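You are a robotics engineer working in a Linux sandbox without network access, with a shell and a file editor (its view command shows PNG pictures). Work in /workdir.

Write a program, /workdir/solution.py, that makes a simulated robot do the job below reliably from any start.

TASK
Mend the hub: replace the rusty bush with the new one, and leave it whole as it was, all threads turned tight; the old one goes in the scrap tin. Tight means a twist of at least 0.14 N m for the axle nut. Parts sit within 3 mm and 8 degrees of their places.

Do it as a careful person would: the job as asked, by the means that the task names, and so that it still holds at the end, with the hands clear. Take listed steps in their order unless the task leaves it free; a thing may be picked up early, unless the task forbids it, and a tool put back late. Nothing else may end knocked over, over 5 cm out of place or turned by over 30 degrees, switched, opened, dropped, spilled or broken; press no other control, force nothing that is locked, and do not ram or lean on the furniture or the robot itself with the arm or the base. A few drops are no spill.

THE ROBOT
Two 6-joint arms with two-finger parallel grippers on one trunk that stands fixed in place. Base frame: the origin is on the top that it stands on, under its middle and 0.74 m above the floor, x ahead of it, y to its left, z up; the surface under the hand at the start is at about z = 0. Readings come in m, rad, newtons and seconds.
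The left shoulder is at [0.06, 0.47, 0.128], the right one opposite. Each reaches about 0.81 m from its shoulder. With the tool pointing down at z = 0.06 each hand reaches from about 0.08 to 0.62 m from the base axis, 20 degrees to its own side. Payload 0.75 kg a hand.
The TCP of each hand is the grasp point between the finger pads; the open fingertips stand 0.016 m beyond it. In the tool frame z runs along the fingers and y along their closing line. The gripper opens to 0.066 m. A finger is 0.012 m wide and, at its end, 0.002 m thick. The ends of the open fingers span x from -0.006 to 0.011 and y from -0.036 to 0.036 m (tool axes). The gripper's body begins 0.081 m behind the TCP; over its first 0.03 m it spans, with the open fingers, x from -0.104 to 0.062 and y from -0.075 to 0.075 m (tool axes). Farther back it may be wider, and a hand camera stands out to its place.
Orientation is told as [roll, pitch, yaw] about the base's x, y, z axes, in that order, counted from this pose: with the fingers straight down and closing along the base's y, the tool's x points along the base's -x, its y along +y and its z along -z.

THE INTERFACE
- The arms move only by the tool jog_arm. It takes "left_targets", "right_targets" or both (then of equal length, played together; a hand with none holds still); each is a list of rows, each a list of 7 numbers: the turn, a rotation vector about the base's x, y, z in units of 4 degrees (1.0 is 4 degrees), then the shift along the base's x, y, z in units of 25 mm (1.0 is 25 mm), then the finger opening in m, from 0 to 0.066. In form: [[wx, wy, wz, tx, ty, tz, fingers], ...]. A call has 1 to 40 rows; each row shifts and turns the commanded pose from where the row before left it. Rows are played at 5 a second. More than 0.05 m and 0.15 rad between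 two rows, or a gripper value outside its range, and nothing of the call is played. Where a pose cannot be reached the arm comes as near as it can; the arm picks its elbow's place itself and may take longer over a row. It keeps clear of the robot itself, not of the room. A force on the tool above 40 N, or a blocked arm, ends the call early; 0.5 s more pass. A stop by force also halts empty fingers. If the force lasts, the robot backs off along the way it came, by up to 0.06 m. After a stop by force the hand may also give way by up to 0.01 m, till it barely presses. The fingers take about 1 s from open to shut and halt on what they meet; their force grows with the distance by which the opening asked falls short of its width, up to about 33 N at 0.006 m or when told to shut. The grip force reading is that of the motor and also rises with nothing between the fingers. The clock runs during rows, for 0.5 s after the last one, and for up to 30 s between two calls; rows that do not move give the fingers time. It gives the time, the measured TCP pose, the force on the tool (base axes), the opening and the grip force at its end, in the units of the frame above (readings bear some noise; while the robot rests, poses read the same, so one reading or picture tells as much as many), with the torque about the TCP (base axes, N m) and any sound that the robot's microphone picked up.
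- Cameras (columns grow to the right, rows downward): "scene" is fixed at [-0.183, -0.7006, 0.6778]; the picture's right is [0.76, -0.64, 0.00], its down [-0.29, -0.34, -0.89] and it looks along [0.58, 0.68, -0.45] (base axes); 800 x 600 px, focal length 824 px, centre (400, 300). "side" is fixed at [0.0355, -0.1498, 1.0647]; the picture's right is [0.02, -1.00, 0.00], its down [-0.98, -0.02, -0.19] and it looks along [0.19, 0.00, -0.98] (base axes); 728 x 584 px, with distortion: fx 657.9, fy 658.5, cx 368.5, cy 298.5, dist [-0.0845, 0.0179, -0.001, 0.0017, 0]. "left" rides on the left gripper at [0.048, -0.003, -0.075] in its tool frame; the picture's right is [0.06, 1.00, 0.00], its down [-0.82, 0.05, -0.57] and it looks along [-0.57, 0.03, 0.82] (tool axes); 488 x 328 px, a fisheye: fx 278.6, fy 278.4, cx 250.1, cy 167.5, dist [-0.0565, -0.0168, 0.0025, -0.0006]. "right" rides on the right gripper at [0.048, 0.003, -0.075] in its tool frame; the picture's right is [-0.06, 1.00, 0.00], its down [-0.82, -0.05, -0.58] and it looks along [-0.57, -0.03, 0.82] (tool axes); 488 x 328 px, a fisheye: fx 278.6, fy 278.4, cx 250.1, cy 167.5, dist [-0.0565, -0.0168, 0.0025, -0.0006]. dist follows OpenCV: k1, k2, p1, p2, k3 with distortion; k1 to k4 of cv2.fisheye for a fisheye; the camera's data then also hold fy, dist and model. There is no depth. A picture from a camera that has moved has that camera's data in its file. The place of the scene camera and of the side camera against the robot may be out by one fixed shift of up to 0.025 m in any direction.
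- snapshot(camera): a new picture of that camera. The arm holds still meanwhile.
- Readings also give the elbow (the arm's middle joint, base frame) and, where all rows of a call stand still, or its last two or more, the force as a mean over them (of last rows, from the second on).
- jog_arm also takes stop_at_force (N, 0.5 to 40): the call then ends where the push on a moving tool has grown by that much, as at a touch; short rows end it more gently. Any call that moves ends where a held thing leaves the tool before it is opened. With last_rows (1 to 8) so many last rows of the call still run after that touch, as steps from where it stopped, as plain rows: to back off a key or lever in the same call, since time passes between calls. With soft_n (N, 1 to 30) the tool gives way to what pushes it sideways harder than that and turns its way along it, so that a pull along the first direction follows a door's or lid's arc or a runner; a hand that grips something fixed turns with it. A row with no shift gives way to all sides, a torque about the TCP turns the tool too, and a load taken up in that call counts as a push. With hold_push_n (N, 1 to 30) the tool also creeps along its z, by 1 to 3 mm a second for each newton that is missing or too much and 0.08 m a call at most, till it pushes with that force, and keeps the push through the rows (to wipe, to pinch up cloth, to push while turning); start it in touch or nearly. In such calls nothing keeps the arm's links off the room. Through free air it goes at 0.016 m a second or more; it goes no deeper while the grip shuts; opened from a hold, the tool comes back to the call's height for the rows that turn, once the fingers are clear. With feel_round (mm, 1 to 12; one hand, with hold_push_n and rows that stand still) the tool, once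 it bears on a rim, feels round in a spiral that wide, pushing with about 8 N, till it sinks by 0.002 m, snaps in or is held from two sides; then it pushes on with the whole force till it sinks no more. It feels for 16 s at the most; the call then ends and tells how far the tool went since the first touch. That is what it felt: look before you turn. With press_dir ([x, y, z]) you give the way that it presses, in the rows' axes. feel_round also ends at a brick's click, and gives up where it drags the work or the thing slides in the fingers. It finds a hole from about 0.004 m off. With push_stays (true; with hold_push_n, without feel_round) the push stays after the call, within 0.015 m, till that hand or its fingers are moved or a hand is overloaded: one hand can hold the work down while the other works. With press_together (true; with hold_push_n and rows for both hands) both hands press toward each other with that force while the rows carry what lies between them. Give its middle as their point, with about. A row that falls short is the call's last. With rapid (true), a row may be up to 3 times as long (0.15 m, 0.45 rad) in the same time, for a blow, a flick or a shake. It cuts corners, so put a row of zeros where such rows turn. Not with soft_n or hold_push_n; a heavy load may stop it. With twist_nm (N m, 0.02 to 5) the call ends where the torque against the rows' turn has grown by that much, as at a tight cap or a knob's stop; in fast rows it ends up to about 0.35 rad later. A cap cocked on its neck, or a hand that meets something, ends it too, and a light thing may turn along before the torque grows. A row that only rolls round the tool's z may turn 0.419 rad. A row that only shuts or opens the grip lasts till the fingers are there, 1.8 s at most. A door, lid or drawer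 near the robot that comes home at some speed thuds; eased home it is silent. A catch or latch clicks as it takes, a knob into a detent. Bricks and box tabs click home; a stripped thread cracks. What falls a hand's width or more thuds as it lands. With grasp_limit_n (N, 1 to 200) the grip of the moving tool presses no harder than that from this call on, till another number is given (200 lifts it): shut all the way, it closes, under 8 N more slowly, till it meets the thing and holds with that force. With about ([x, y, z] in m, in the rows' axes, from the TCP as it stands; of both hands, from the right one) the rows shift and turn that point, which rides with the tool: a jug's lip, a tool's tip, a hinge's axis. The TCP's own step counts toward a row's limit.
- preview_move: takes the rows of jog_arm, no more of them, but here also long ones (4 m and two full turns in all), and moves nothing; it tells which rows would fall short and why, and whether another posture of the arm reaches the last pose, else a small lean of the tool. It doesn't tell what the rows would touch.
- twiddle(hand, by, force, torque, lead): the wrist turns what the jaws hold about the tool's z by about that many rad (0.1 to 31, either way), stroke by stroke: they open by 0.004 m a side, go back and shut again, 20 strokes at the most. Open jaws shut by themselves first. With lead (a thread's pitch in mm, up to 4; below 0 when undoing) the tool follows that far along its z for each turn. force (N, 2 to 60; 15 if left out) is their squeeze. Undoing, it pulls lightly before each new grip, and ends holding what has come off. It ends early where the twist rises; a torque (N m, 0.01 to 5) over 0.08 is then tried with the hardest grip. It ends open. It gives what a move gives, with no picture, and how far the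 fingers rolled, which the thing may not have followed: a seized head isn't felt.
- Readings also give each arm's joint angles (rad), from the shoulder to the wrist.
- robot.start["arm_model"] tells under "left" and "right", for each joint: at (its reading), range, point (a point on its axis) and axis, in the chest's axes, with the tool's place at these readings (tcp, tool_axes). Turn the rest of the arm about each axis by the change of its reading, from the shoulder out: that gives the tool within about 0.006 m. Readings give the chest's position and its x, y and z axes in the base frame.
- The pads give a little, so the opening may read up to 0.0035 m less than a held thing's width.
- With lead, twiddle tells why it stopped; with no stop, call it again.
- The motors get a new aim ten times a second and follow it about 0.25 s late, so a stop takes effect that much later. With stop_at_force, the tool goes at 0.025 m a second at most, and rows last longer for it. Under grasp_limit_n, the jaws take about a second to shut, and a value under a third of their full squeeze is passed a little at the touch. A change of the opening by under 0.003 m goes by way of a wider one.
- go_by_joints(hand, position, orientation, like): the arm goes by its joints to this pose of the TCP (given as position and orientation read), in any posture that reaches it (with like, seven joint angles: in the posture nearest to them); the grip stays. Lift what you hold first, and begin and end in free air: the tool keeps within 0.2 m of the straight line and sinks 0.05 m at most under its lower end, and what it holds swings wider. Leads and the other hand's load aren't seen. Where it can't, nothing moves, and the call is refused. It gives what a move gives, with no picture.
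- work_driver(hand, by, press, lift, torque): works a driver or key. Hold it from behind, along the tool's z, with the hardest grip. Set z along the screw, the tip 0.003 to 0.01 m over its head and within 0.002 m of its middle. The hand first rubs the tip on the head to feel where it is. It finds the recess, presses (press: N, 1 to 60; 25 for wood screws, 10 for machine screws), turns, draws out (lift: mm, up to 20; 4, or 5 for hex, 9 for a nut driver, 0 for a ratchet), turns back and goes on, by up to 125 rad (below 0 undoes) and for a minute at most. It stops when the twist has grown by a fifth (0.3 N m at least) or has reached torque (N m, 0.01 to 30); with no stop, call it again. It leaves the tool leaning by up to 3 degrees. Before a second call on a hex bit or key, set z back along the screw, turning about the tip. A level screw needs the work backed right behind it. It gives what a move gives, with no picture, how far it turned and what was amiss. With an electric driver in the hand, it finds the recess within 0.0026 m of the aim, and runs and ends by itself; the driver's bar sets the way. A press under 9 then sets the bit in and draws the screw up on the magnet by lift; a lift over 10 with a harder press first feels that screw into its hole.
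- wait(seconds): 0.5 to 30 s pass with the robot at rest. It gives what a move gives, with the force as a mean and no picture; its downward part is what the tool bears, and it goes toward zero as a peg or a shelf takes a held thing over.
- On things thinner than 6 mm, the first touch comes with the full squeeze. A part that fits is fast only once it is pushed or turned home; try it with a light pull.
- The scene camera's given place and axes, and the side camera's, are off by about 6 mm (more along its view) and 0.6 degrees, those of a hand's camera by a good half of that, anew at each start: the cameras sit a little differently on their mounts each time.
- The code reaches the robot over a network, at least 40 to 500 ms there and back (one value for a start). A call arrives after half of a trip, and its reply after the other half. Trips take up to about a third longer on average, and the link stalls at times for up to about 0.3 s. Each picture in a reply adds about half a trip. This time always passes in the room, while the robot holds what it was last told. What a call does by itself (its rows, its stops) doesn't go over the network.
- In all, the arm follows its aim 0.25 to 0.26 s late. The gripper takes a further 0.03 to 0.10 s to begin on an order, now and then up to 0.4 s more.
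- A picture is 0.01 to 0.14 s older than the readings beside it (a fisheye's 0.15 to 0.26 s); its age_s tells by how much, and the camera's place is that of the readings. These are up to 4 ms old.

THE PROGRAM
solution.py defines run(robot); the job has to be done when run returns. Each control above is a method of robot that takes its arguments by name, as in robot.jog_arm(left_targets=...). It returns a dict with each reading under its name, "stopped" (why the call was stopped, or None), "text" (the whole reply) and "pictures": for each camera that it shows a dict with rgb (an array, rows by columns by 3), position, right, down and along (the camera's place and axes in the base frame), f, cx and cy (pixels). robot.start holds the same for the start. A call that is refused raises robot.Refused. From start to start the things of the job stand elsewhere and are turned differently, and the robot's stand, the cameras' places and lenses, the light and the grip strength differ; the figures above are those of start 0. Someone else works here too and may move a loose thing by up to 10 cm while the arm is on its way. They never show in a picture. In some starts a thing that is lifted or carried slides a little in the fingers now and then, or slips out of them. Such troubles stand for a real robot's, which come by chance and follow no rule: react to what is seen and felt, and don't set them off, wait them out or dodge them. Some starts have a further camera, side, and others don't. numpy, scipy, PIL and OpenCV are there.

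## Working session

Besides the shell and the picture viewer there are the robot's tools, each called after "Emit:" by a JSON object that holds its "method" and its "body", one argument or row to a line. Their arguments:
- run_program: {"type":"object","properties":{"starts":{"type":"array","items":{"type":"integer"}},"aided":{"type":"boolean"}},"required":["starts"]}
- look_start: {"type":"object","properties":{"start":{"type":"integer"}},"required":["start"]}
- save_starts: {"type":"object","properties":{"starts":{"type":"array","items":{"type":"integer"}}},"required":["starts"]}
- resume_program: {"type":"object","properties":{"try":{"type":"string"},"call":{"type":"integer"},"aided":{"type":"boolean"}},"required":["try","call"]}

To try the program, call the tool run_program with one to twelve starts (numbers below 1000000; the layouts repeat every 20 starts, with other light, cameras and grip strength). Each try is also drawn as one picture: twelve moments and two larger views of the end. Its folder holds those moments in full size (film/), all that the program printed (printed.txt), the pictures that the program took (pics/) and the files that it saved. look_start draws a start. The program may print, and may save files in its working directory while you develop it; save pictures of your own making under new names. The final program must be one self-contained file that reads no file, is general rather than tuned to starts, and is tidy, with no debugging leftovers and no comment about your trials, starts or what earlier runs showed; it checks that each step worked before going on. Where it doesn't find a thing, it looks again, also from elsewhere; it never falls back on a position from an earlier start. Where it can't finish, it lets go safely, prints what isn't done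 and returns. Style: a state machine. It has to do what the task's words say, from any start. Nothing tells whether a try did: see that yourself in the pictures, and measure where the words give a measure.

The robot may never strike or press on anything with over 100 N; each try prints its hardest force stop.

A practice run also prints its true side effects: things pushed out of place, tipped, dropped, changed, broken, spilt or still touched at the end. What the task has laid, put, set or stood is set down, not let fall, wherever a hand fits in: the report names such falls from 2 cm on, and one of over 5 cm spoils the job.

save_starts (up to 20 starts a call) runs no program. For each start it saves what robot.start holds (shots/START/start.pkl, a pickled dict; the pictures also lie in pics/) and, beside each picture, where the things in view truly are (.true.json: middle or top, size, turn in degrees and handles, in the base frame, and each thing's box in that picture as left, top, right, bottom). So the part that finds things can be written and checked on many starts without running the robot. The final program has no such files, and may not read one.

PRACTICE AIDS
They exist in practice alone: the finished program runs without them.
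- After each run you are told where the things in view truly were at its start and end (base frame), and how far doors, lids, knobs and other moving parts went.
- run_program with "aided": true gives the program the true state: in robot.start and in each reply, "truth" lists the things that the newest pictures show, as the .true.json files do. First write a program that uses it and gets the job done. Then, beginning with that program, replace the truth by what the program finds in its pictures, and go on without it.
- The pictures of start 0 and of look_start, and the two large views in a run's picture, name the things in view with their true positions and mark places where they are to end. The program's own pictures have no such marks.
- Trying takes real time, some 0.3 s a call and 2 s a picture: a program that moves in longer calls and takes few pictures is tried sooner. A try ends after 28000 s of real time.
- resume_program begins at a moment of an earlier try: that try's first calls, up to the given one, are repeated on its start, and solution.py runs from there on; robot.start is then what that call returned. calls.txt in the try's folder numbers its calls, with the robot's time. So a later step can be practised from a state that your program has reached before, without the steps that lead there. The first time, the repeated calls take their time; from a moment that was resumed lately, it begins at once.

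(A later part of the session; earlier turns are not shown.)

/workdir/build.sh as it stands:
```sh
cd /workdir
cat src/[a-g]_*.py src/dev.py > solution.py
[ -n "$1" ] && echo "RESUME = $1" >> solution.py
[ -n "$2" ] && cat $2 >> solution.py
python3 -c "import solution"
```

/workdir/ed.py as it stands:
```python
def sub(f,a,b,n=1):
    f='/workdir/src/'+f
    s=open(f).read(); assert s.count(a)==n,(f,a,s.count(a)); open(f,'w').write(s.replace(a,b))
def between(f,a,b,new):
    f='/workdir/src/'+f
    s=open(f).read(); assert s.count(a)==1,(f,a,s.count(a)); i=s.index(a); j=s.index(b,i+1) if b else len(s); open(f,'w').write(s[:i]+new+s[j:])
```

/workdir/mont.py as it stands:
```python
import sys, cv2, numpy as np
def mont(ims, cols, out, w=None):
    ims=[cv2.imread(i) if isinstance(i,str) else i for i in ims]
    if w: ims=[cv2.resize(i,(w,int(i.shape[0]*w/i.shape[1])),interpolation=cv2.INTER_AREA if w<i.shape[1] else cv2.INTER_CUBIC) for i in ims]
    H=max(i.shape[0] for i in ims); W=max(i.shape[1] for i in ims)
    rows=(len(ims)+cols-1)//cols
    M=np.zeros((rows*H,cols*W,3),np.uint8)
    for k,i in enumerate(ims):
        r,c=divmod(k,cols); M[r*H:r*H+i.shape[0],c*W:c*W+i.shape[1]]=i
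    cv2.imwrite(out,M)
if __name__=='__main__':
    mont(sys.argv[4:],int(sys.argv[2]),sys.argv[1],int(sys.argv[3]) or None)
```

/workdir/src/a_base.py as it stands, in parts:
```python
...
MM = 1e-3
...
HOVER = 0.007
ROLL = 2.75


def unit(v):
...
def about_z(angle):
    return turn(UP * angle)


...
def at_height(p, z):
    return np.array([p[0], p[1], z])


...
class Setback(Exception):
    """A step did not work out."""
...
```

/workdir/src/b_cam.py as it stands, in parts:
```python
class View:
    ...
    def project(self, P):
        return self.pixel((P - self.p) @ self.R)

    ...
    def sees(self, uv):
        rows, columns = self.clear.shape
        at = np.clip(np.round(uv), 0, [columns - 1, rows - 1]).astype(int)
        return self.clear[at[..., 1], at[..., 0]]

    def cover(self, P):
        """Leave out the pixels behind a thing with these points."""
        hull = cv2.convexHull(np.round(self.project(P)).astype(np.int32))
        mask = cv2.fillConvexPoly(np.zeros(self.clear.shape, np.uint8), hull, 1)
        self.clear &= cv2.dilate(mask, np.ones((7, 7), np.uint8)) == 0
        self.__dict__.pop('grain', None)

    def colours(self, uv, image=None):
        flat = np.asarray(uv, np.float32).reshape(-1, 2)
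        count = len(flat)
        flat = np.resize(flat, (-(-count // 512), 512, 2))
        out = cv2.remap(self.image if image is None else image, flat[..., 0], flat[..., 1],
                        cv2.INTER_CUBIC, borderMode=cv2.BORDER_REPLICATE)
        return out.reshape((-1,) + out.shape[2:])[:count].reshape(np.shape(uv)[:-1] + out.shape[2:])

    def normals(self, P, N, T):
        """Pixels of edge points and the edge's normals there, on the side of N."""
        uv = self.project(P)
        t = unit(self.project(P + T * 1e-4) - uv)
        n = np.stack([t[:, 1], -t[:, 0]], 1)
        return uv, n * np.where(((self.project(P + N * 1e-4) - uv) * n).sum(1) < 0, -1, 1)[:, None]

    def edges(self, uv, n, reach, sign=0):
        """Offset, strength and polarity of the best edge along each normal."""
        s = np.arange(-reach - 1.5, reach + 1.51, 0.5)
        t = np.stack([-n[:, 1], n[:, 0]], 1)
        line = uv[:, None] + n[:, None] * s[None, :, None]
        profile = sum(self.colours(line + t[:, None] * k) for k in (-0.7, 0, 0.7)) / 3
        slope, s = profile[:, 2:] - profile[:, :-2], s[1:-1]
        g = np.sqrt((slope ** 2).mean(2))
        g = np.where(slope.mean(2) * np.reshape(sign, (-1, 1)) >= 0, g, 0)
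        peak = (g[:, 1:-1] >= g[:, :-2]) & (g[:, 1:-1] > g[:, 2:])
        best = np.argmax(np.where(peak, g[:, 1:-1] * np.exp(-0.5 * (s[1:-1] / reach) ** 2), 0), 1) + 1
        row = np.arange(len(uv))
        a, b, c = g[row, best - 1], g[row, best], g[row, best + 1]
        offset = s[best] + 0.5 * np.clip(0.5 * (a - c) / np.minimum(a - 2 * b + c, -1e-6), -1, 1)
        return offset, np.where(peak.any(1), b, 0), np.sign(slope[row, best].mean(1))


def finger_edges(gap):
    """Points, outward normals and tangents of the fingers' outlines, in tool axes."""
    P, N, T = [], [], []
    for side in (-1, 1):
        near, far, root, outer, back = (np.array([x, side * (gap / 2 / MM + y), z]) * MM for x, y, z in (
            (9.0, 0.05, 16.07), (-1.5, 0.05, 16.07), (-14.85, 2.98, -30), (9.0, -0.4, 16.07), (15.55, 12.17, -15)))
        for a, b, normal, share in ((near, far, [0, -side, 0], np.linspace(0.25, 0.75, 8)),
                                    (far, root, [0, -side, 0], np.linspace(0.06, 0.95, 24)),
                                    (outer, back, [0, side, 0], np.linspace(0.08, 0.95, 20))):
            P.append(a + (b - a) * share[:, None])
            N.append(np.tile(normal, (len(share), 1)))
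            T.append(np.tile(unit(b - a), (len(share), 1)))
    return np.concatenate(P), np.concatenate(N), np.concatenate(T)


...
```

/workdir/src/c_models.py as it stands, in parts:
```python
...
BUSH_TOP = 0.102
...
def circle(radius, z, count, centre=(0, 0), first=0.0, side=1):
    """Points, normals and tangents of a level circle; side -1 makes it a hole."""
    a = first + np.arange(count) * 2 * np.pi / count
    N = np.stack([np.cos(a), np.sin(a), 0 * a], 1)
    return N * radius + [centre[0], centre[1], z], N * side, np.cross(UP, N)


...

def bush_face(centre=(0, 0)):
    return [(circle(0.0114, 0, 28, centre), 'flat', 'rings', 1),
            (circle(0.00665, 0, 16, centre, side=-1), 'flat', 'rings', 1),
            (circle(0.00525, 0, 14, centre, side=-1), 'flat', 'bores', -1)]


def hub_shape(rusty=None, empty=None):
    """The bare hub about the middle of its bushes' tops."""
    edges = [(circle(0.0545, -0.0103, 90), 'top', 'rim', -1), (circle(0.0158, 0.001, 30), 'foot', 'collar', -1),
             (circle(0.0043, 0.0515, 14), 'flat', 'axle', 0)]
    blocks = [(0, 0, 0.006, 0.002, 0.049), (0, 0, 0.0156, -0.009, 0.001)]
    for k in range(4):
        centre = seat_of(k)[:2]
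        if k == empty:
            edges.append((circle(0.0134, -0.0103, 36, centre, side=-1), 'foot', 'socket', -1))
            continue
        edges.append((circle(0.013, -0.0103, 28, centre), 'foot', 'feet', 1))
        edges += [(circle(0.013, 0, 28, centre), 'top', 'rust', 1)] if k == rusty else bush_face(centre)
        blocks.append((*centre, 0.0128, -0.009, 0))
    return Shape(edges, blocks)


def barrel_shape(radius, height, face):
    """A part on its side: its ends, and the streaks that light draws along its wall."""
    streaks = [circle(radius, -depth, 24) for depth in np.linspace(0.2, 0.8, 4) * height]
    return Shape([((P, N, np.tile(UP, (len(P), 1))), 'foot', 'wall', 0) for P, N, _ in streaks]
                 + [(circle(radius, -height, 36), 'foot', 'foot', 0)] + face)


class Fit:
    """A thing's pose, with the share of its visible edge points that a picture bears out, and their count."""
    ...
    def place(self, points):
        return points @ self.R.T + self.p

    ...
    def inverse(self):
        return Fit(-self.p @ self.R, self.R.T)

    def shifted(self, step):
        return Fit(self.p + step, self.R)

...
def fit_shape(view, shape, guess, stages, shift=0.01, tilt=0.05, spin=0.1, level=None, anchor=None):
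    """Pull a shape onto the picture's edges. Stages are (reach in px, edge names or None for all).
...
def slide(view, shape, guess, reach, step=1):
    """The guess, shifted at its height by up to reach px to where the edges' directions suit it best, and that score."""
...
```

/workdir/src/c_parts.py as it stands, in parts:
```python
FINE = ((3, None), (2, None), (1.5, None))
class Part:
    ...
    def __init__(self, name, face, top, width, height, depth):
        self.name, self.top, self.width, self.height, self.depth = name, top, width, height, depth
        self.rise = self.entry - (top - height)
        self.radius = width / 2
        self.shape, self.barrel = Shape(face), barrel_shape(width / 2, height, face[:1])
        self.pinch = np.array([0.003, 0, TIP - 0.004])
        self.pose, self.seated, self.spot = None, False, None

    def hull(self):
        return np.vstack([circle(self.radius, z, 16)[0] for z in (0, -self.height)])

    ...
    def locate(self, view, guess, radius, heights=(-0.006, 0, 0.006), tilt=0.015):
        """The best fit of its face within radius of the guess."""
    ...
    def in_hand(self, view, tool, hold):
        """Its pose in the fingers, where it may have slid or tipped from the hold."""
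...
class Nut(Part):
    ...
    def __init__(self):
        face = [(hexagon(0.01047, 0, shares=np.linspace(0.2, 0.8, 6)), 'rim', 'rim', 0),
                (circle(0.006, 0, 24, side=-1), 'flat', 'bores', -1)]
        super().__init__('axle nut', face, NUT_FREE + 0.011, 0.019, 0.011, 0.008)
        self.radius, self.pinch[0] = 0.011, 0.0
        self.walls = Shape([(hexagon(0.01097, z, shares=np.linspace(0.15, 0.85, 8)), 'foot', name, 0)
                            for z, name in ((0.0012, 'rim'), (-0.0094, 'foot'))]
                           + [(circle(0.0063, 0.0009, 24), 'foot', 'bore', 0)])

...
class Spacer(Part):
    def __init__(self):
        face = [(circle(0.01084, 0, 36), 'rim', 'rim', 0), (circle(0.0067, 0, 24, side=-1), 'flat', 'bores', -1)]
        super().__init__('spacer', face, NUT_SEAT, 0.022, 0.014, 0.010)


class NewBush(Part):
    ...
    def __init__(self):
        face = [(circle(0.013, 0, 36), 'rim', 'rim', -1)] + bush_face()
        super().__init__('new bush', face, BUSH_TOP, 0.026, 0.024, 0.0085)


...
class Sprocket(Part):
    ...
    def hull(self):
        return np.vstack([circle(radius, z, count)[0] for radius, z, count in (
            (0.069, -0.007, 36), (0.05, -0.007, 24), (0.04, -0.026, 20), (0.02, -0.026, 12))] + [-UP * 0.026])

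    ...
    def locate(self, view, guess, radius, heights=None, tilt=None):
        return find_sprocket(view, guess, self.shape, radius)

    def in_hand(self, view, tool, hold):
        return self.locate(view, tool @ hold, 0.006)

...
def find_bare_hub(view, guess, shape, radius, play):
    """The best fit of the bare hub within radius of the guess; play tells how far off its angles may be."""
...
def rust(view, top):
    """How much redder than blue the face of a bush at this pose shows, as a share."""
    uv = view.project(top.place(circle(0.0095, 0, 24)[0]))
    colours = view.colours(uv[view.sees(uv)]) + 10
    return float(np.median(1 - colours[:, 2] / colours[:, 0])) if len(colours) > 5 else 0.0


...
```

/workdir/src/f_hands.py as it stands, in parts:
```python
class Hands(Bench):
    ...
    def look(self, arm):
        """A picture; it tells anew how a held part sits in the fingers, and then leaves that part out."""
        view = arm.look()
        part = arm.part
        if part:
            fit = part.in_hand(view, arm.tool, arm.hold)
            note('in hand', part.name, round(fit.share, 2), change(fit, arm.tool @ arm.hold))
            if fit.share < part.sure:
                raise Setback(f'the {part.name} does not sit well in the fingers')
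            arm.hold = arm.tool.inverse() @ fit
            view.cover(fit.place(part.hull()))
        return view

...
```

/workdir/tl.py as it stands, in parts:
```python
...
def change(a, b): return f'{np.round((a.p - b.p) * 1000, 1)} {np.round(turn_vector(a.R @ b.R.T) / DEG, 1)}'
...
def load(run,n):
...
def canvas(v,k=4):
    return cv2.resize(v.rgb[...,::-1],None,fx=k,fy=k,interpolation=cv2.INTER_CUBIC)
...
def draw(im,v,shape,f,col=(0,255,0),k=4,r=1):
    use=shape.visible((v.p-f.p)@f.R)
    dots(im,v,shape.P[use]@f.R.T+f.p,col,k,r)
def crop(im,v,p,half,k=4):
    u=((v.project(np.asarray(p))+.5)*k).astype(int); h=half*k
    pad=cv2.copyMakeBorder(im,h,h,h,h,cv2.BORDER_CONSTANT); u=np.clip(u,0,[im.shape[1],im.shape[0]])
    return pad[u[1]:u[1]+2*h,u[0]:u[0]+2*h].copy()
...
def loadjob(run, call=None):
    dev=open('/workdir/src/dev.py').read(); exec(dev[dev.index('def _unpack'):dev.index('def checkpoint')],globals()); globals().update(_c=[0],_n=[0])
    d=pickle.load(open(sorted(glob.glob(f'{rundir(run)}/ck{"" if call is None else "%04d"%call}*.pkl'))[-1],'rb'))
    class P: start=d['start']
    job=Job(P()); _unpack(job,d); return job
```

View /workdir/v/a0.png

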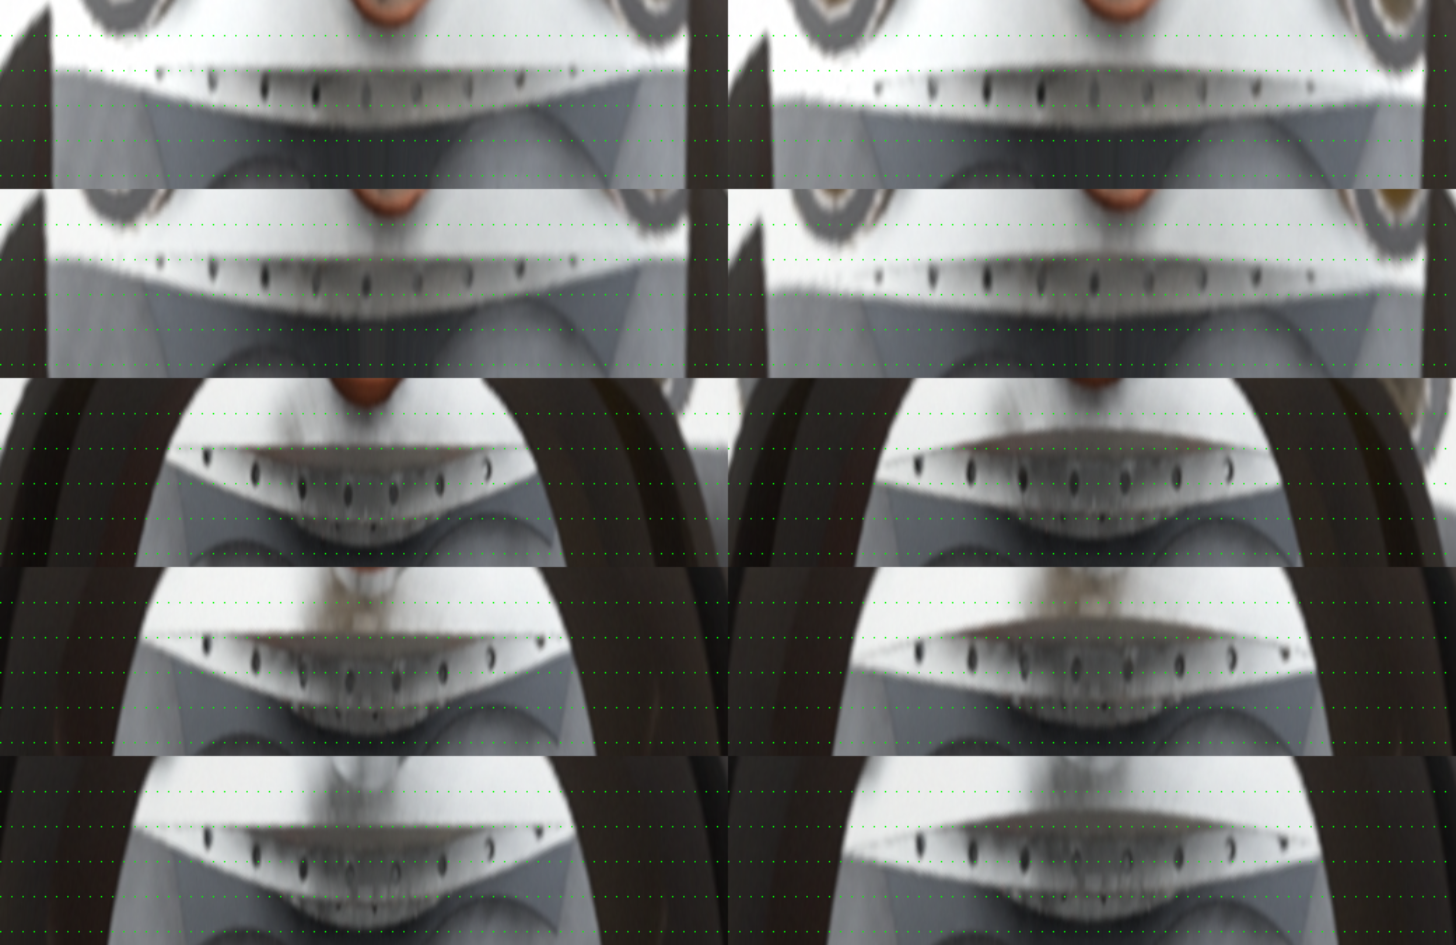

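```bash
cd /workdir; cat > t.py <<'E'
from tl import *
job=loadjob('022',222)
true=Fit(at_height(job.hub.p,BUSH_TOP),job.hub.R)
data=[]
for run,n in (('022',45),('021',43),('022',46),('022',47),('024',54)):
    v=load(run,n)
    seen=true
    if n<47: seen=find_bare_hub(v,true,hub_shape(job.socket,None),0.006,0.01)
    data.append((v,seen))
for r0,z0,nm in ((0.0625,0.073,'flange'),(0.0544,0.0917,'rim')):
  for v,seen in data:
    x=np.array([r0,z0])
    for reach in (4,2):
        P,N,T=circle(x[0],x[1]-BUSH_TOP,180)
        near=((v.p-seen.p)@seen.R@N.T>0.0)
        uv,n=v.normals(seen.place(P),N@seen.R.T,T@seen.R.T)
        off,st,_=v.edges(uv,n,reach,-1); ok=(st>6)&v.sees(uv)&(near|(nm=='rim'))
        s=uv+n*off[:,None]
        res=least_squares(lambda x:((v.project(seen.place(circle(x[0],x[1]-BUSH_TOP,180)[0]))-s)*n).sum(1)[ok],x,loss='cauchy',f_scale=.4,x_scale=1e-3); x=res.x
    print(nm,x*1000,ok.sum(),np.median(np.abs(res.fun)))
E
python3 t.py
```

```text
flange [62.8359 72.187 ] 85 0.09579078379677165
flange [62.7705 72.265 ] 82 0.08183678297971803
flange [62.7785 73.2459] 75 0.14657301643226378
flange [62.5556 73.5159] 84 0.21971811728147272
flange [62.9563 73.012 ] 86 0.190073676691288
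rim [54.6006 92.1745] 146 0.19154221002846686
rim [54.5668 92.1868] 151 0.19448264631695575
rim [54.5234 91.8192] 107 0.1693291516849544
rim [54.3803 92.1862] 97 0.18519163395921104
rim [54.7162 91.2605] 99 0.17140879173396809
```

```bash
cd /workdir; cat > e.py <<'E'
from ed import *
between('b_cam.py','    def edges(self','def finger_edges','''    def edges(self, uv, n, reach, sign=0):
        """Offset, strength and polarity of the best edge along each normal; the sign LINE asks for a bright line."""
        s = np.arange(-reach - 2.5, reach + 2.51, 0.5)
        t = np.stack([-n[:, 1], n[:, 0]], 1)
        across = uv[:, None] + n[:, None] * s[None, :, None]
        profile = sum(self.colours(across + t[:, None] * k) for k in (-0.7, 0, 0.7)) / 3
        slope, s, sign = profile[:, 4:-2] - profile[:, 2:-4], s[3:-3], np.reshape(sign, (-1, 1))
        before, middle, after = profile[:, :-6].mean(2), profile[:, 3:-3].mean(2), profile[:, 6:].mean(2)
        line = np.where(middle > np.maximum(before, after), middle - (before + after) / 2, 0)
        g = np.where(sign == LINE, line, np.where(slope.mean(2) * sign >= 0, np.sqrt((slope ** 2).mean(2)), 0))
        peak = (g[:, 1:-1] >= g[:, :-2]) & (g[:, 1:-1] > g[:, 2:])
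        best = np.argmax(np.where(peak, g[:, 1:-1] * np.exp(-0.5 * (s[1:-1] / reach) ** 2), 0), 1) + 1
        row = np.arange(len(uv))
        a, b, c = g[row, best - 1], g[row, best], g[row, best + 1]
        offset = s[best] + 0.5 * np.clip(0.5 * (a - c) / np.minimum(a - 2 * b + c, -1e-6), -1, 1)
        return offset, np.where(peak.any(1), b, 0), np.sign(slope[row, best].mean(1)) * (sign[:, 0] != LINE)


''')
sub('a_base.py','ROLL = 2.75\n','ROLL = 2.75\nLINE = 2\n')
sub('c_models.py',"""    edges = [(circle(0.0545, -0.0103, 90), 'top', 'rim', -1), (circle(0.0158, 0.001, 30), 'foot', 'collar', -1),
             (circle(0.0043, 0.0515, 14), 'flat', 'axle', 0)]""","""    edges = [(circle(0.05455, -0.01, 90), 'rim', 'rim', -1), (circle(0.0628, -0.0292, 90), 'foot', 'flange', -1),
             (circle(0.0158, 0.001, 30), 'foot', 'collar', -1), (circle(0.0043, 0.0515, 14), 'flat', 'axle', 0)]""")
sub('c_models.py',"""def bush_face(centre=(0, 0)):
    return [(circle(0.0114, 0, 28, centre), 'flat', 'rings', 1),
            (circle(0.00665, 0, 16, centre, side=-1), 'flat', 'rings', 1),
            (circle(0.00525, 0, 14, centre, side=-1), 'flat', 'bores', -1)]


""","")
sub('c_models.py',"""        edges += [(circle(0.013, 0, 28, centre), 'top', 'rust', 1)] if k == rusty else bush_face(centre)
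""","""        if k == rusty:
            edges.append((circle(0.013, 0, 28, centre), 'top', 'rust', 1))
        else:
            edges.append((circle(0.0114, 0, 28, centre), 'flat', 'rings', 1))
            edges.append((circle(0.006, 0, 20, centre), 'flat', 'rings', LINE))
""")
sub('c_models.py','''def barrel_shape(radius, height, face):''','''def barrel_shape(radius, height):''')
sub('c_models.py',"""+ [(circle(radius, -height, 36), 'foot', 'foot', 0)] + face)""","""+ [(circle(radius, -height, 36), 'foot', 'foot', 0), (circle(radius, 0, 36), 'rim', 'rim', 0)])""")
sub('c_parts.py',"barrel_shape(width / 2, height, face[:1])","barrel_shape(width / 2, height)")
sub('c_parts.py',"face = [(circle(0.013, 0, 36), 'rim', 'rim', -1)] + bush_face()","face = [(circle(0.01226, 0, 36), 'flat', 'rim', LINE), (circle(0.00634, 0, 36), 'flat', 'bores', LINE)]")
E
python3 e.py; cat > t.py <<'E'
from tl import *
job=loadjob('022',222)
true=Fit(at_height(job.hub.p,BUSH_TOP),job.hub.R)
for run,n in (('022',45),('021',43),('022',46),('022',47),('024',54)):
    v=load(run,n); m=v.meta
    if m['hold']:
        part=[p for p in job.parts if p.name==m['part']][0]
        f=part.in_hand(v,Fit(*m['tool']),Fit(*m['hold'])); v.cover(f.place(part.hull()))
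    sh=hub_shape(job.socket,None) if n<47 else hub_shape(None,job.socket)
    for d in ([0,0,0],[3,0,0],[-3,2,0],[0,-4,3]):
        seen=find_bare_hub(v,true.shifted(np.array(d)*MM),sh,0.006,0.008); print(run,n,round(seen.share,2),seen.count,change(seen,true))
for n in (51,52,53,54):
    v=load('024',n); m=v.meta
    f=Fit(*m['tool'])@Fit(*m['hold']) if m['hold'] else Fit(*m['poses']['new bush'])
    f0=job.bush.locate(v,f,0.004)
    print(n,f0.share,f0.count,change(f0,f),f0.p, m['hold'] and (Fit(*m['tool']).inverse()@f0).p)
E
python3 t.py
```

```text
022 45 0.88 275 [ 0.2 -0.  -0.1] [-0.  -0.1 -0.1]
022 45 0.88 275 [ 0.2 -0.  -0.1] [-0.  -0.1 -0.1]
022 45 0.88 275 [ 0.2 -0.  -0.1] [-0.  -0.1 -0.1]
022 45 0.88 275 [ 0.2 -0.  -0.1] [-0.  -0.1 -0.1]
021 43 0.9 278 [-0.3 -0.2  2.2] [-0.1  0.  -0.1]
021 43 0.89 278 [-0.3 -0.2  2.2] [-0.1  0.  -0.1]
021 43 0.9 278 [-0.3 -0.2  2.2] [-0.1  0.1 -0.1]
021 43 0.89 278 [-0.3 -0.2  2.2] [-0.1  0.1 -0.1]
022 46 0.86 187 [-1.   1.6 -1.2] [-0.1 -0.1  0.1]
022 46 0.86 187 [-1.   1.6 -1.2] [-0.1 -0.1  0.2]
022 46 0.86 187 [-1.   1.6 -1.2] [-0.1 -0.1  0.2]
022 46 0.32 180 [-3.1  5.3  4.5] [ 0.7  0.2 -0.2]
022 47 0.94 101 [ 0.1 -0.4 -0.3] [0.  0.  0.1]
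022 47 0.93 101 [ 0.1 -0.4 -0.3] [0.  0.  0.1]
022 47 0.46 98 [-2.3  2.6  2.7] [-0.1 -0.1 -0. ]
022 47 0.94 101 [ 0.1 -0.4 -0.3] [0.  0.  0.1]
024 54 0.89 100 [-0.1  0.1 -0.2] [ 0.1  0.  -0.1]
024 54 0.89 100 [-0.1  0.1 -0.2] [ 0.1  0.  -0.1]
024 54 0.47 106 [-2.6  3.1  2.8] [0.1 0.  0.1]
024 54 0.89 100 [-0.1  0.1 -0.2] [ 0.1  0.1 -0.1]
51 1.0 72 [ 1.2 -2.2 -0.9] [ 0. -0.  0.] [0.2616 0.1732 0.0358] None
52 1.0 72 [ 0.3  0.8 -0.8] [ 0.1  0.1 -0. ] [0.2617 0.1745 0.0361] None
53 1.0 62 [ 0.2 -0.2 -0.5] [0.2 0.  0. ] [0.2601 0.1751 0.0663] [0.0029 0.0001 0.0092]
54 0.8225806451612904 62 [ 0.7 -0.8 -1.7] [-0.1  0.   0. ] [0.3039 0.0724 0.1312] [0.003  0.0001 0.009 ]
```

```bash
cd /workdir; cat > e.py <<'E'
from ed import *
between('c_parts.py','def find_bare_hub','def rust(','''def find_bare_hub(view, guess, shape, radius, play):
    """The best fit of the bare hub within radius of the guess; play tells how far off its angles may be."""
    sight = guess.p - view.p
    reach = int(radius / np.linalg.norm(sight) * view.focal[0]) + 1
    rough = [best(slide(view, shape, Fit(guess.p + sight * height / sight[2], guess.R @ about_z(spin)), reach, 1 + reach // 20)
                  for spin in (-play, 0, play)) for height in np.arange(-3, 4) * 0.003]
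    return best(fit_shape(view, shape, fit, ((4, None),) + FINE, tilt=play, spin=play, anchor=Fit(fit.p, guess.R))
                for fit in rough + [guess])


''')
E
python3 e.py; time python3 t.py; ./build.sh "('022',222)"
```

```text
022 45 0.89 275 [ 0.2 -0.  -0.1] [-0.  -0.1 -0.1]
022 45 0.89 277 [ 0.2 -0.  -0.1] [-0.  -0.1 -0.1]
022 45 0.88 275 [ 0.2 -0.  -0.1] [-0.  -0.1 -0.1]
022 45 0.89 275 [ 0.2 -0.  -0.1] [-0.  -0.1 -0.1]
021 43 0.9 278 [-0.3 -0.2  2.2] [-0.1  0.1 -0.1]
021 43 0.9 278 [-0.3 -0.2  2.2] [-0.1  0.1 -0.2]
021 43 0.9 278 [-0.3 -0.2  2.2] [-0.1  0.1 -0.2]
021 43 0.9 278 [-0.3 -0.2  2.2] [-0.1  0.1 -0.1]
022 46 0.87 187 [-1.   1.6 -1.2] [-0.1 -0.1  0.2]
022 46 0.87 187 [-1.   1.6 -1.2] [-0.1 -0.1  0.1]
022 46 0.87 187 [-1.   1.6 -1.2] [-0.1 -0.1  0.1]
022 46 0.86 187 [-1.   1.6 -1.2] [-0.1 -0.1  0.1]
022 47 0.95 101 [ 0.1 -0.4 -0.3] [-0.   0.   0.1]
022 47 0.94 101 [ 0.1 -0.4 -0.3] [-0.   0.   0.1]
022 47 0.94 101 [ 0.1 -0.4 -0.3] [0.  0.  0.1]
022 47 0.94 101 [ 0.1 -0.4 -0.3] [0.  0.  0.1]
024 54 0.89 100 [-0.1  0.1 -0.2] [ 0.1  0.  -0.1]
024 54 0.89 100 [-0.1  0.1 -0.2] [ 0.1  0.  -0.1]
024 54 0.89 100 [-0.1  0.1 -0.2] [ 0.1  0.  -0.1]
024 54 0.89 100 [-0.1  0.1 -0.2] [ 0.1  0.1 -0.1]
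51 1.0 72 [ 1.2 -2.2 -0.9] [ 0. -0.  0.] [0.2616 0.1732 0.0358] None
52 1.0 72 [ 0.3  0.8 -0.8] [ 0.1  0.1 -0. ] [0.2617 0.1745 0.0361] None
53 1.0 62 [ 0.2 -0.2 -0.5] [0.2 0.  0. ] [0.2601 0.1751 0.0663] [0.0029 0.0001 0.0092]
54 0.8225806451612904 62 [ 0.7 -0.8 -1.7] [-0.1  0.   0. ] [0.3039 0.0724 0.1312] [0.003  0.0001 0.009 ]
real	0m11.411s
user	0m9.148s
sys	0m0.129s
```

Emit:
{"method": "resume_program", "body": {
  "try": "022_start13",
  "call": 222,
  "aided": true
}}

```text
start 13: the program ran to its end; ended at 751 s after 92 calls; force stops 0; side effects: rh spacer is still touched; picture: runs/025_start13/film.png
truly, at the start (base frame, m): rear wheel hub middle [0.321, 0.059, 0.083], turned -94.0 degrees; bush middle [0.256, 0.188, 0.024], turned 72.0 degrees; gold sprocket middle [0.321, 0.059, 0.105], turned -94.0 degrees; axle spacer middle [0.321, 0.059, 0.132], turned -94.0 degrees; axle nut middle [0.321, 0.059, 0.144], turned -94.0 degrees; tin top [0.349, 0.226, 0.016], turned 104.0 degrees; scrap tin middle [0.349, 0.226, 0.027], turned 104.0 degrees; grey job board middle [0.345, 0.027, 0.01], turned -89.0 degrees; orange t-shirt middle [0.458, 0.447, 0.044], its own corners (two of the hem, then the upper outer ends) [[0.552, 0.455, 0.003], [0.448, 0.429, 0.002], [0.539, 0.576, 0.012], [0.527, 0.388, 0.001]], the middle of its top edge [0.348, 0.479, 0.005], 12% lying open; rear hub leaflet middle [0.609, 0.025, 0.133], turned -90.0 degrees
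truly, at the end (base frame, m): rear wheel hub middle [0.321, 0.059, 0.083], turned -94.0 degrees; bush middle [0.345, 0.031, 0.09], turned -94.0 degrees; bush middle [0.349, 0.083, 0.09], turned -94.0 degrees; bush middle [0.297, 0.086, 0.09], turned 77.0 degrees; bush middle [0.293, 0.034, 0.09], turned -94.0 degrees; gold sprocket middle [0.321, 0.058, 0.105], turned -94.0 degrees; axle spacer middle [0.161, 0.223, 0.037], turned -110.0 degrees; axle nut middle [0.27, 0.365, 0.006], turned -150.0 degrees; rusty bush middle [0.357, 0.218, 0.028], turned -69.0 degrees; tin top [0.349, 0.225, 0.016], turned 104.0 degrees; scrap tin middle [0.349, 0.225, 0.027], turned 104.0 degrees; brake pad carton middle [0.285, -0.48, 0.011], turned -90.0 degrees; spark plug carton middle [0.215, -0.48, 0.012], turned -90.0 degrees; grey job board middle [0.345, 0.026, 0.01], turned -89.0 degrees; fork seal carton middle [0.368, -0.48, 0.01], turned -90.0 degrees; green flat box left back ear middle [0.264, -0.59, 0.002], turned to 0.0 degrees (shut 90.0, open 0.0)
truly, parts that move: green flat box left back ear turns from 90 (shut) to 0 (open) degrees: 0 at the start, 0 to 0 on the way, 0 at the end
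[314] fit_spacer: the spacer does not sit well in the fingers
```

```bash
cd /workdir; cut -c1-200 runs/025*/trace.txt
```

```text
   # ===== fit_new_bush at call 222
223 540 l [258.2 182.5 103.5] [  0.1   0.2 -55.9] F [ 1 -1  1] Tz 0.03 gap 42.1    
224 snap51 l
   # recognise new bush 1.0 [ 1.4 -2.4 -1.5] [-0.1 -0.1  0. ]
225 542 l [258.3 182.5 103.4] [  0.1   0.1 -55.9] F [ 0  1 -1] Tz 0.01 gap 46.0    
226 545 l [264.7 171.2  59.1] [  0.1   0.2 -59.7] F [ 1 -1 -2] Tz -0.01 gap 46.0    
227 snap52 l
   # recognise new bush 1.0 [-0.3  1.3  1.1] [ 0. -0.  0.]
228 548 l [262.4 171.2  44.1] [  0.1   0.1 -60. ] F [-1  2 -1] Tz -0.01 gap 46.0    
229 550 l [262.5 171.1  44.2] [  0.1  -0.  -60. ] F [-1  2 -1] Tz -0.01 gap 24.9    
230 552 l [262.2 171.7  51.5] [  0.1  -0.1 -60. ] F [ 1 -3 -2] Tz -0.01 gap 24.9    
231 555 l [261.9 171.9  73.8] [  0.1  -0.1 -60. ] F [ 1 -1 -1] Tz 0.0 gap 24.9    
232 snap53 l
   # in hand new bush 1.0 [-0.   0.2  0.3] [0.1 0.  0. ]
233 561 l [306.2  70.  142.3] [  0.1   0.  -53.5] F [ 1 -2 -1] Tz 0.02 gap 24.9    
234 snap54 l
   # in hand new bush 0.89 [ 0. -0. -0.] [-0.3  0.2  0. ]
   # hub 0.88 100 [ 0.  -0.4 -0.3] [ 0.1 -0.1  0. ]
235 564 l [305.7  70.6 140.2] [  0.4  -0.1 -53.6] F [ 0  0 -1] Tz 0.03 gap 24.9    
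236 566 l [305.5  69.4 139.9] [  0.   -0.4 -53.9] F [ 4 -8  2] Tz 0.01 gap 24.9    
237 568 l [306.6  70.4 138.7] [  0.4  -0.3 -53.7] F [-2  4 -1] Tz -0.01 gap 24.9    
238 570 l [305.3  70.9 133.9] [  0.2  -0.1 -53.6] F [ 0  1 -1] Tz -0.01 gap 24.9    
239 572 l [305.9  69.5 131.4] [  0.1  -0.4 -53.6] F [ 4 -6  2] Tz 0.05 gap 24.9    
240 574 l [305.7  71.1 127.4] [  0.5  -0.2 -53.6] F [1 0 1] Tz 0.01 gap 24.9    
241 576 l [305.5  69.4 124.4] [  0.1  -0.2 -53.6] F [ 3 -5  1] Tz 0.01 gap 24.9    
242 578 l [305.1  70.3 121.3] [  0.2  -0.  -53.6] F [ 1 -2  2] Tz 0.02 gap 24.9    
243 580 l [306.4  69.8 117.7] [  0.4  -0.6 -53.7] F [ 1 -3  1] Tz -0.03 gap 24.9    
244 582 l [306.2  69.7 116.8] [  0.1  -0.5 -53.6] F [ 2 -4  1] Tz 0.01 gap 24.9    
245 584 l [306.1  69.8 112. ] [  0.4  -0.5 -53.6] F [ 2 -5 -1] Tz 0.01 gap 24.9    
246 586 l [306.1  69.8 109.8] [  0.1  -0.3 -53.6] F [-1  1 -1] Tz 0.03 gap 24.9    
247 588 l [306.1  69.8 107.4] [  0.1  -0.5 -53.6] F [ 1 -1  2] Tz 0.01 gap 24.9    
248 590 l [306.8  69.3 107.5] [  0.3  -0.8 -53.7] F [ 1 -3  8] Tz 0.0 gap 24.9    
249 592 l [306.8  69.1 108.3] [  0.3  -0.9 -53.7] F [ 3 -6  0] Tz 0.02 gap 24.9    
   # lowered [ 0.8 -0.8 -1.4] [-0.7 -0.5 -0. ]
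250 snap55 l
   # in hand new bush 0.87 [ 0.2 -0.1 -0.3] [ 0.4  0.4 -0. ]
   # hub 0.97 87 [ 0.2  0.6 -0.6] [-0.  -0.1 -0. ]
   # seen height -1.0
251 596 l [306.5  68.7 108.8] [  0.3  -0.8 -53.7] F [ 3 -6  1] Tz 0.01 gap 42.2    
252 598 l [306.1  69.3 128.9] [  0.3  -0.9 -53.7] F [ 0  2 -2] Tz 0.03 gap 42.2    
253 601 l [322.2  58.9 192.8] [ -0.   -0.  -57.8] F [ 2 -4  2] Tz 0.04 gap 42.2    
254 snap56 l
   # hub 0.92 296 [ 0.3 -1.9  1.8] [ 0.3  0.6 -0. ]
   # seated new bush 0.75 [ 0.6 -1.4 -6.5] [-0. -0.  0.]
   # ===== fit_sprocket at call 254
255 609 l [281.  399.5 250.7] [ 0.  -0.4 -0.1] F [2 1 0] Tz -0.01 gap 42.2    
256 616 r [311.3   7.5 193.7] [  0.  -15.2  62.3] F [ -6 -14  -6] Tz 0.03 gap 58.3    
257 snap57 r
   # hub 0.87 330 [ 0.2 -2.6  2.4] [-0.1 -0.4 -0.2]
258 622 r [ 317.1 -207.5  153.9] [ 0.2  0.3 45.8] F [6 7 2] Tz 0.0 gap 58.3    
259 snap58 r
   # recognise sprocket 0.91 [ 0.4 -0.9  1.5] [-0.3  0.  -0.1]
260 629 r [ 316.7 -207.9  154. ] [ 0.2  0.3 45.8] F [3 3 0] Tz 0.01 gap 62.4    
261 633 r [ 338.9 -185.4   75.8] [ -0.1 -23.9  49.8] F [4 4 1] Tz -0.06 gap 62.4    
262 snap59 r
   # recognise sprocket 0.91 [ 0.4  2.6 -3.3] [0.  0.3 0.2]
263 636 r [ 338.6 -181.8   52.8] [  0.1 -24.   50.1] F [6 6 0] Tz -0.01 gap 62.4    
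264 638 r [ 336.6 -184.4   51.7] [  0.1 -22.9  50.1] F [-2 -1 -2] Tz 0.04 gap 62.4    
265 640 r [ 337.5 -183.2   52.7] [  0.1 -23.2  50.2] F [ 1  2 -1] Tz 0.06 gap 62.4    
266 643 r [ 337.7 -183.1   53.2] [  0.2 -23.3  50.3] F [-1 -1  0] Tz -0.01 gap 41.7    
267 645 r [ 336.1 -185.1   58.1] [  0.1 -22.5  50.4] F [-1  0 -5] Tz 0.03 gap 41.7    
268 648 r [ 336.7 -184.4   79.9] [  0.2 -22.6  50.3] F [ 1  1 -5] Tz 0.01 gap 41.7    
269 snap60 r
   # in hand sprocket 0.94 [ 0.4  0.5 -0.5] [0.4 0.2 0.2]
270 655 r [327.4  42.1 211. ] [ -0.3 -23.2  66.5] F [-1 -2 -2] Tz -0.04 gap 41.7    
271 snap61 r
   # in hand sprocket 0.89 [ 0. -0.  0.] [-0.  0.  0.]
272 658 r [326.2  42.4 207.7] [ -0.6 -22.9  66.6] F [ -5 -10  -7] Tz 0.02 gap 41.7    
273 660 r [326.2  41.9 200.1] [ -0.5 -22.5  66.6] F [ -6 -13  -9] Tz 0.04 gap 41.7    
274 662 r [326.4  42.4 196. ] [ -0.4 -22.4  66.5] F [ -7 -12  -9] Tz -0.03 gap 41.7    
275 664 r [326.6  43.5 192.8] [ -0.4 -22.7  66.6] F [-1 -2 -6] Tz -0.03 gap 41.7    
276 666 r [327.   42.4 186.2] [ -0.3 -22.3  66.6] F [-3 -5 -7] Tz 0.03 gap 41.7    
277 668 r [327.6  43.3 184.2] [ -0.4 -22.6  66.6] F [ 2  3 -2] Tz -0.01 gap 41.7    
278 670 r [326.7  43.5 178.1] [ -0.2 -22.4  66.6] F [-4 -7 -9] Tz 0.0 gap 41.7    
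279 672 r [326.8  43.4 174.6] [ -0.3 -22.4  66.6] F [-4 -9 -8] Tz 0.0 gap 41.7    
280 674 r [327.   43.7 168.9] [ -0.3 -22.4  66.6] F [ 0  0 -5] Tz 0.0 gap 41.7    
281 676 r [327.   43.6 163.8] [ -0.3 -22.4  66.5] F [ 3  4 -7] Tz 0.0 gap 41.7    
282 678 r [326.6  43.9 161.5] [ -0.3 -22.5  66.6] F [-2 -3 -8] Tz -0.03 gap 41.7    
283 680 r [326.8  43.9 156.6] [ -0.3 -22.6  66.6] F [ 2  3 -5] Tz 0.02 gap 41.7    
284 682 r [327.   43.9 153.3] [ -0.3 -22.6  66.6] F [ 5 10 -3] Tz 0.01 gap 41.7    
285 684 r [326.9  44.  150. ] [ -0.2 -22.7  66.3] F [ 2  6 -5] Tz -0.04 gap 41.7    
286 686 r [326.9  44.1 146.3] [ -0.5 -22.8  66.8] F [ 8 17  1] Tz -0.01 gap 41.7    
287 688 r [327.   44.1 143.3] [ -0.4 -23.   66.5] F [ 2  4 -7] Tz 0.0 gap 41.7    
288 690 r [326.9  44.  140.6] [ -0.2 -23.   66.6] F [ 1  2 -6] Tz 0.0 gap 41.7    
289 692 r [327.   44.3 136.2] [ -0.4 -23.2  66.7] F [ 2  1 -9] Tz 0.01 gap 41.7    
290 694 r [326.9  44.1 133.9] [ -0.5 -23.2  66.7] F [ 0  3 -4] Tz -0.01 gap 41.7    
291 696 r [326.6  44.1 131.9] [ -0.2 -23.3  66.5] F [ 2  6 -1] Tz 0.0 gap 41.7    
292 698 r [326.9  44.  129.6] [ -0.3 -23.7  66.6] F [-4 -7 -7] Tz -0.02 gap 41.7    
293 700 r [327.   44.5 129.3] [ -0.2 -23.8  66.5] F [-1 -1  1] Tz 0.04 gap 41.7    
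294 702 r [327.4  44.7 129. ] [ -0.2 -24.3  66.4] F [3 6 4] Tz 0.02 gap 41.7    
295 704 r [326.8  44.2 129.1] [ -0.2 -24.1  66.4] F [ 1  2 -1] Tz -0.03 gap 41.7    
   # lowered [ 0.3  1.5 -2.8] [ 0.9 -0.3 -0.1]
296 706 r [326.8  44.2 129.3] [ -0.2 -24.1  66.4] F [-2 -5 -2] Tz 0.0 gap 58.1    
297 708 r [327.3  45.  150.5] [ -0.1 -23.9  66.3] F [4 9 2] Tz 0.02 gap 58.1    
298 711 r [312.6   6.8 185.4] [ -0.1 -14.5  62.6] F [-3 -6 -5] Tz 0.0 gap 58.1    
299 snap62 r
   # hub 0.92 156 [ 0.1 -0.5 -1.9] [0.1 0.2 0.2]
   # ===== fit_spacer at call 299
300 719 r [ 279.7 -400.3  252.3] [ 0.4 -0.7 -0.1] F [1 2 3] Tz -0.03 gap 58.1    
301 726 l [322.9  59.6 196.5] [ -0.3  -0.4 -57.9] F [-6  9 -4] Tz -0.03 gap 42.2    
302 snap63 l
   # hub 0.92 166 [ 0.2 -1.2 -1.8] [ 0.  -0.   0.2]
303 732 l [164.3 217.6  78.7] [ -0.1   0.3 -68.5] F [-1 -1 -2] Tz 0.02 gap 42.2    
304 snap64 l
   # recognise spacer 0.97 [ 0.4 -0.6 -1.6] [-0.2 -0.   0. ]
305 735 l [164.5 217.5  78.8] [ -0.    0.2 -68.5] F [ 0  0 -2] Tz 0.08 gap 42.2    
306 737 l [165.1 207.   36.3] [ -0.1   0.1 -70.3] F [ 0 -1 -3] Tz -0.05 gap 42.2    
307 snap65 l
   # recognise spacer 0.9 [-0.2  2.2  3. ] [-0.1  0.1 -0. ]
308 740 l [164.8 209.3  41. ] [  0.   -0.1 -70.4] F [ 1 -2  0] Tz 0.09 gap 42.2    
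309 snap66 l
   # recognise spacer 0.9 [-0.1 -0.2 -0.1] [-0.2  0.  -0. ]
310 743 l [164.8 209.4  21.8] [ -0.1   0.2 -70.5] F [ 0 -2 -3] Tz -0.04 gap 42.2    
311 745 l [165.1 209.4  21.9] [  0.1   0.2 -70.4] F [0 0 0] Tz 0.05 gap 21.0    
312 747 l [166.8 208.6  30.1] [  0.2  -0.  -70.3] F [ 1 -2 -1] Tz 0.01 gap 21.0    
313 750 l [166.  208.1  51.2] [  0.2  -0.  -70.3] F [ 2 -3  0] Tz 0.07 gap 21.0    
314 snap67 l
   # in hand spacer 0.78 [-0.3  1.   1.1] [0.9 0.5 0. ]
   # fit_spacer: the spacer does not sit well in the fingers
```

```bash
cd /workdir; cat > t.py <<'E'
from tl import *
job=loadjob('025',299)
ims=[]
for n,part in ((64,job.spacer),(66,job.spacer),(67,job.spacer),(56,job.bush)):
    v=load('025',n); m=v.meta
    f=Fit(*m['tool'])@Fit(*m['hold']) if m['hold'] else Fit(*m['poses'][part.name])
    f0=part.locate(v,f,0.004)
    print(n,f0.share,f0.count,change(f0,f),f0.p)
    k=7
    im=canvas(v,k); a=crop(im,v,f0.p,50,k); draw(im,v,part.shape,f0,k=k,r=1.5)
    ims.append(np.vstack([a,crop(im,v,f0.p,50,k)]))
cv2.imwrite('v/a0.png',cv2.resize(np.hstack(ims),None,fx=.6,fy=.6,interpolation=cv2.INTER_AREA))
E
python3 t.py
```

```text
64 0.9666666666666667 60 [ 0.4 -0.6 -1.6] [-0.2 -0.   0. ] [0.1632 0.21   0.014 ]
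66 0.9 60 [-0.1 -0.2 -0.1] [-0.2  0.  -0. ] [0.1629 0.212  0.017 ]
67 0.782608695652174 46 [-0.2  0.8  0.7] [0.2 0.1 0. ] [0.1648 0.2119 0.0469]
56 0.75 72 [ 0.9 -3.3 -4.8] [-0. -0.  0.] [0.3049 0.0694 0.0972]
```

View /workdir/v/a0.png

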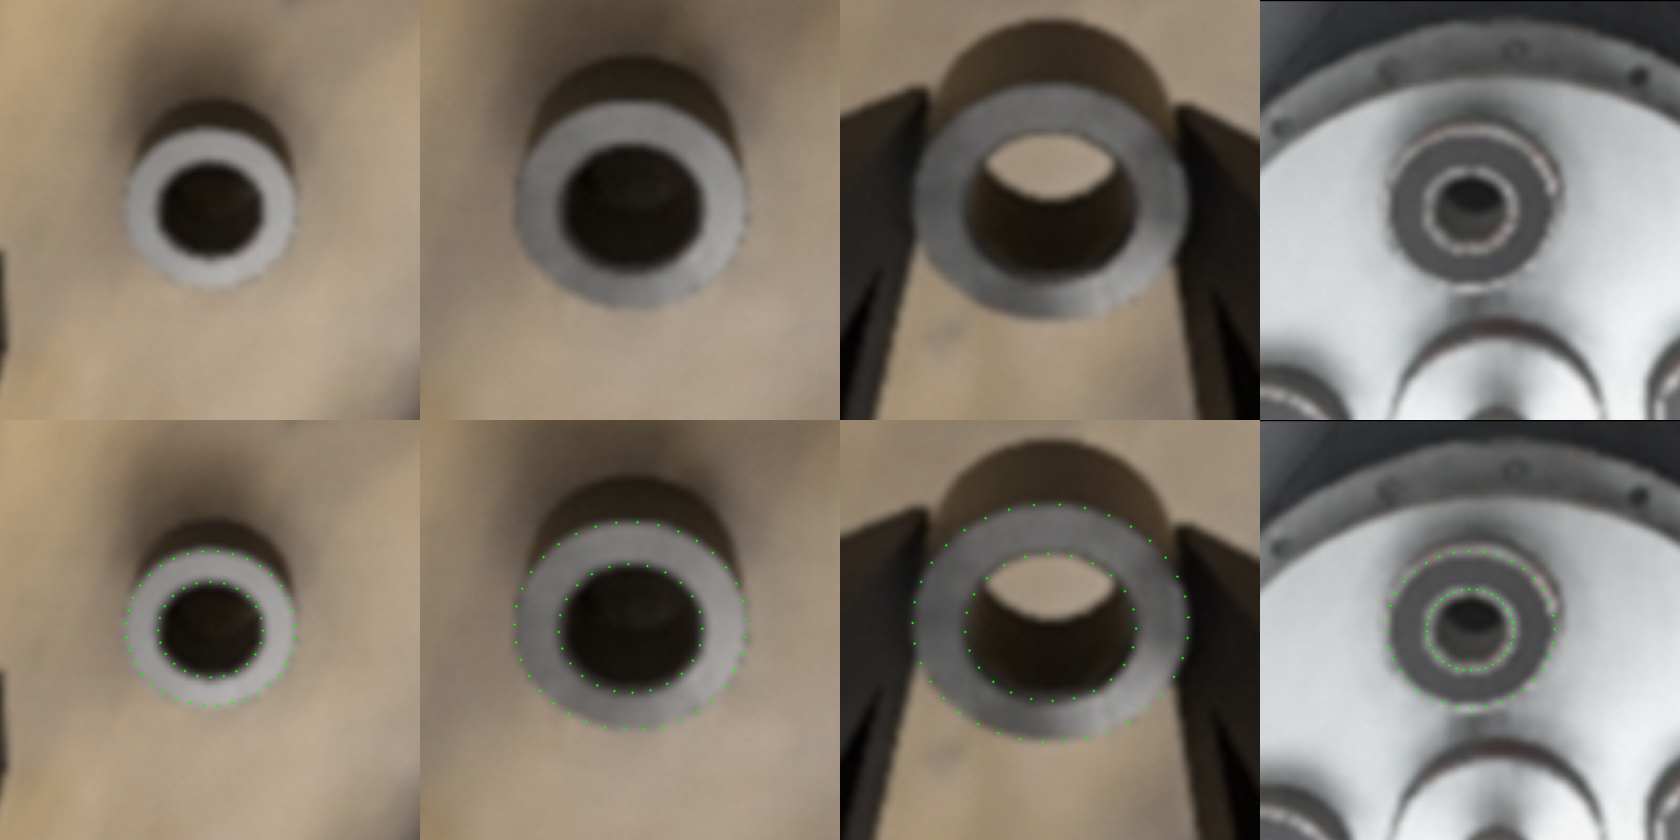

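```bash
cd /workdir; cat > e.py <<'E'
from ed import *
sub('c_parts.py',"(circle(0.0067, 0, 24, side=-1), 'flat', 'bores', -1)","(circle(0.0067, 0, 24, side=-1), 'flat', 'bores', 0)")
sub('c_parts.py',"(circle(0.006, 0, 24, side=-1), 'flat', 'bores', -1)","(circle(0.006, 0, 24, side=-1), 'flat', 'bores', 0)")
sub('f_hands.py',"if fit.share < part.sure:\n                raise Setback(f'the {part.name} does not sit","if fit.share < 0.55:\n                raise Setback(f'the {part.name} does not sit")
E
python3 e.py; python3 t.py; ./build.sh "('025',299)"
```

```text
64 0.9666666666666667 60 [ 0.4 -0.6 -1.6] [-0.2 -0.   0. ] [0.1632 0.21   0.014 ]
66 0.9 60 [-0.1 -0.2 -0.1] [-0.2  0.  -0. ] [0.1629 0.212  0.017 ]
67 0.9565217391304348 46 [-0.2  0.7  0.6] [0.2 0.1 0. ] [0.1648 0.2118 0.0469]
56 0.75 72 [ 0.9 -3.3 -4.8] [-0. -0.  0.] [0.3049 0.0694 0.0972]
```

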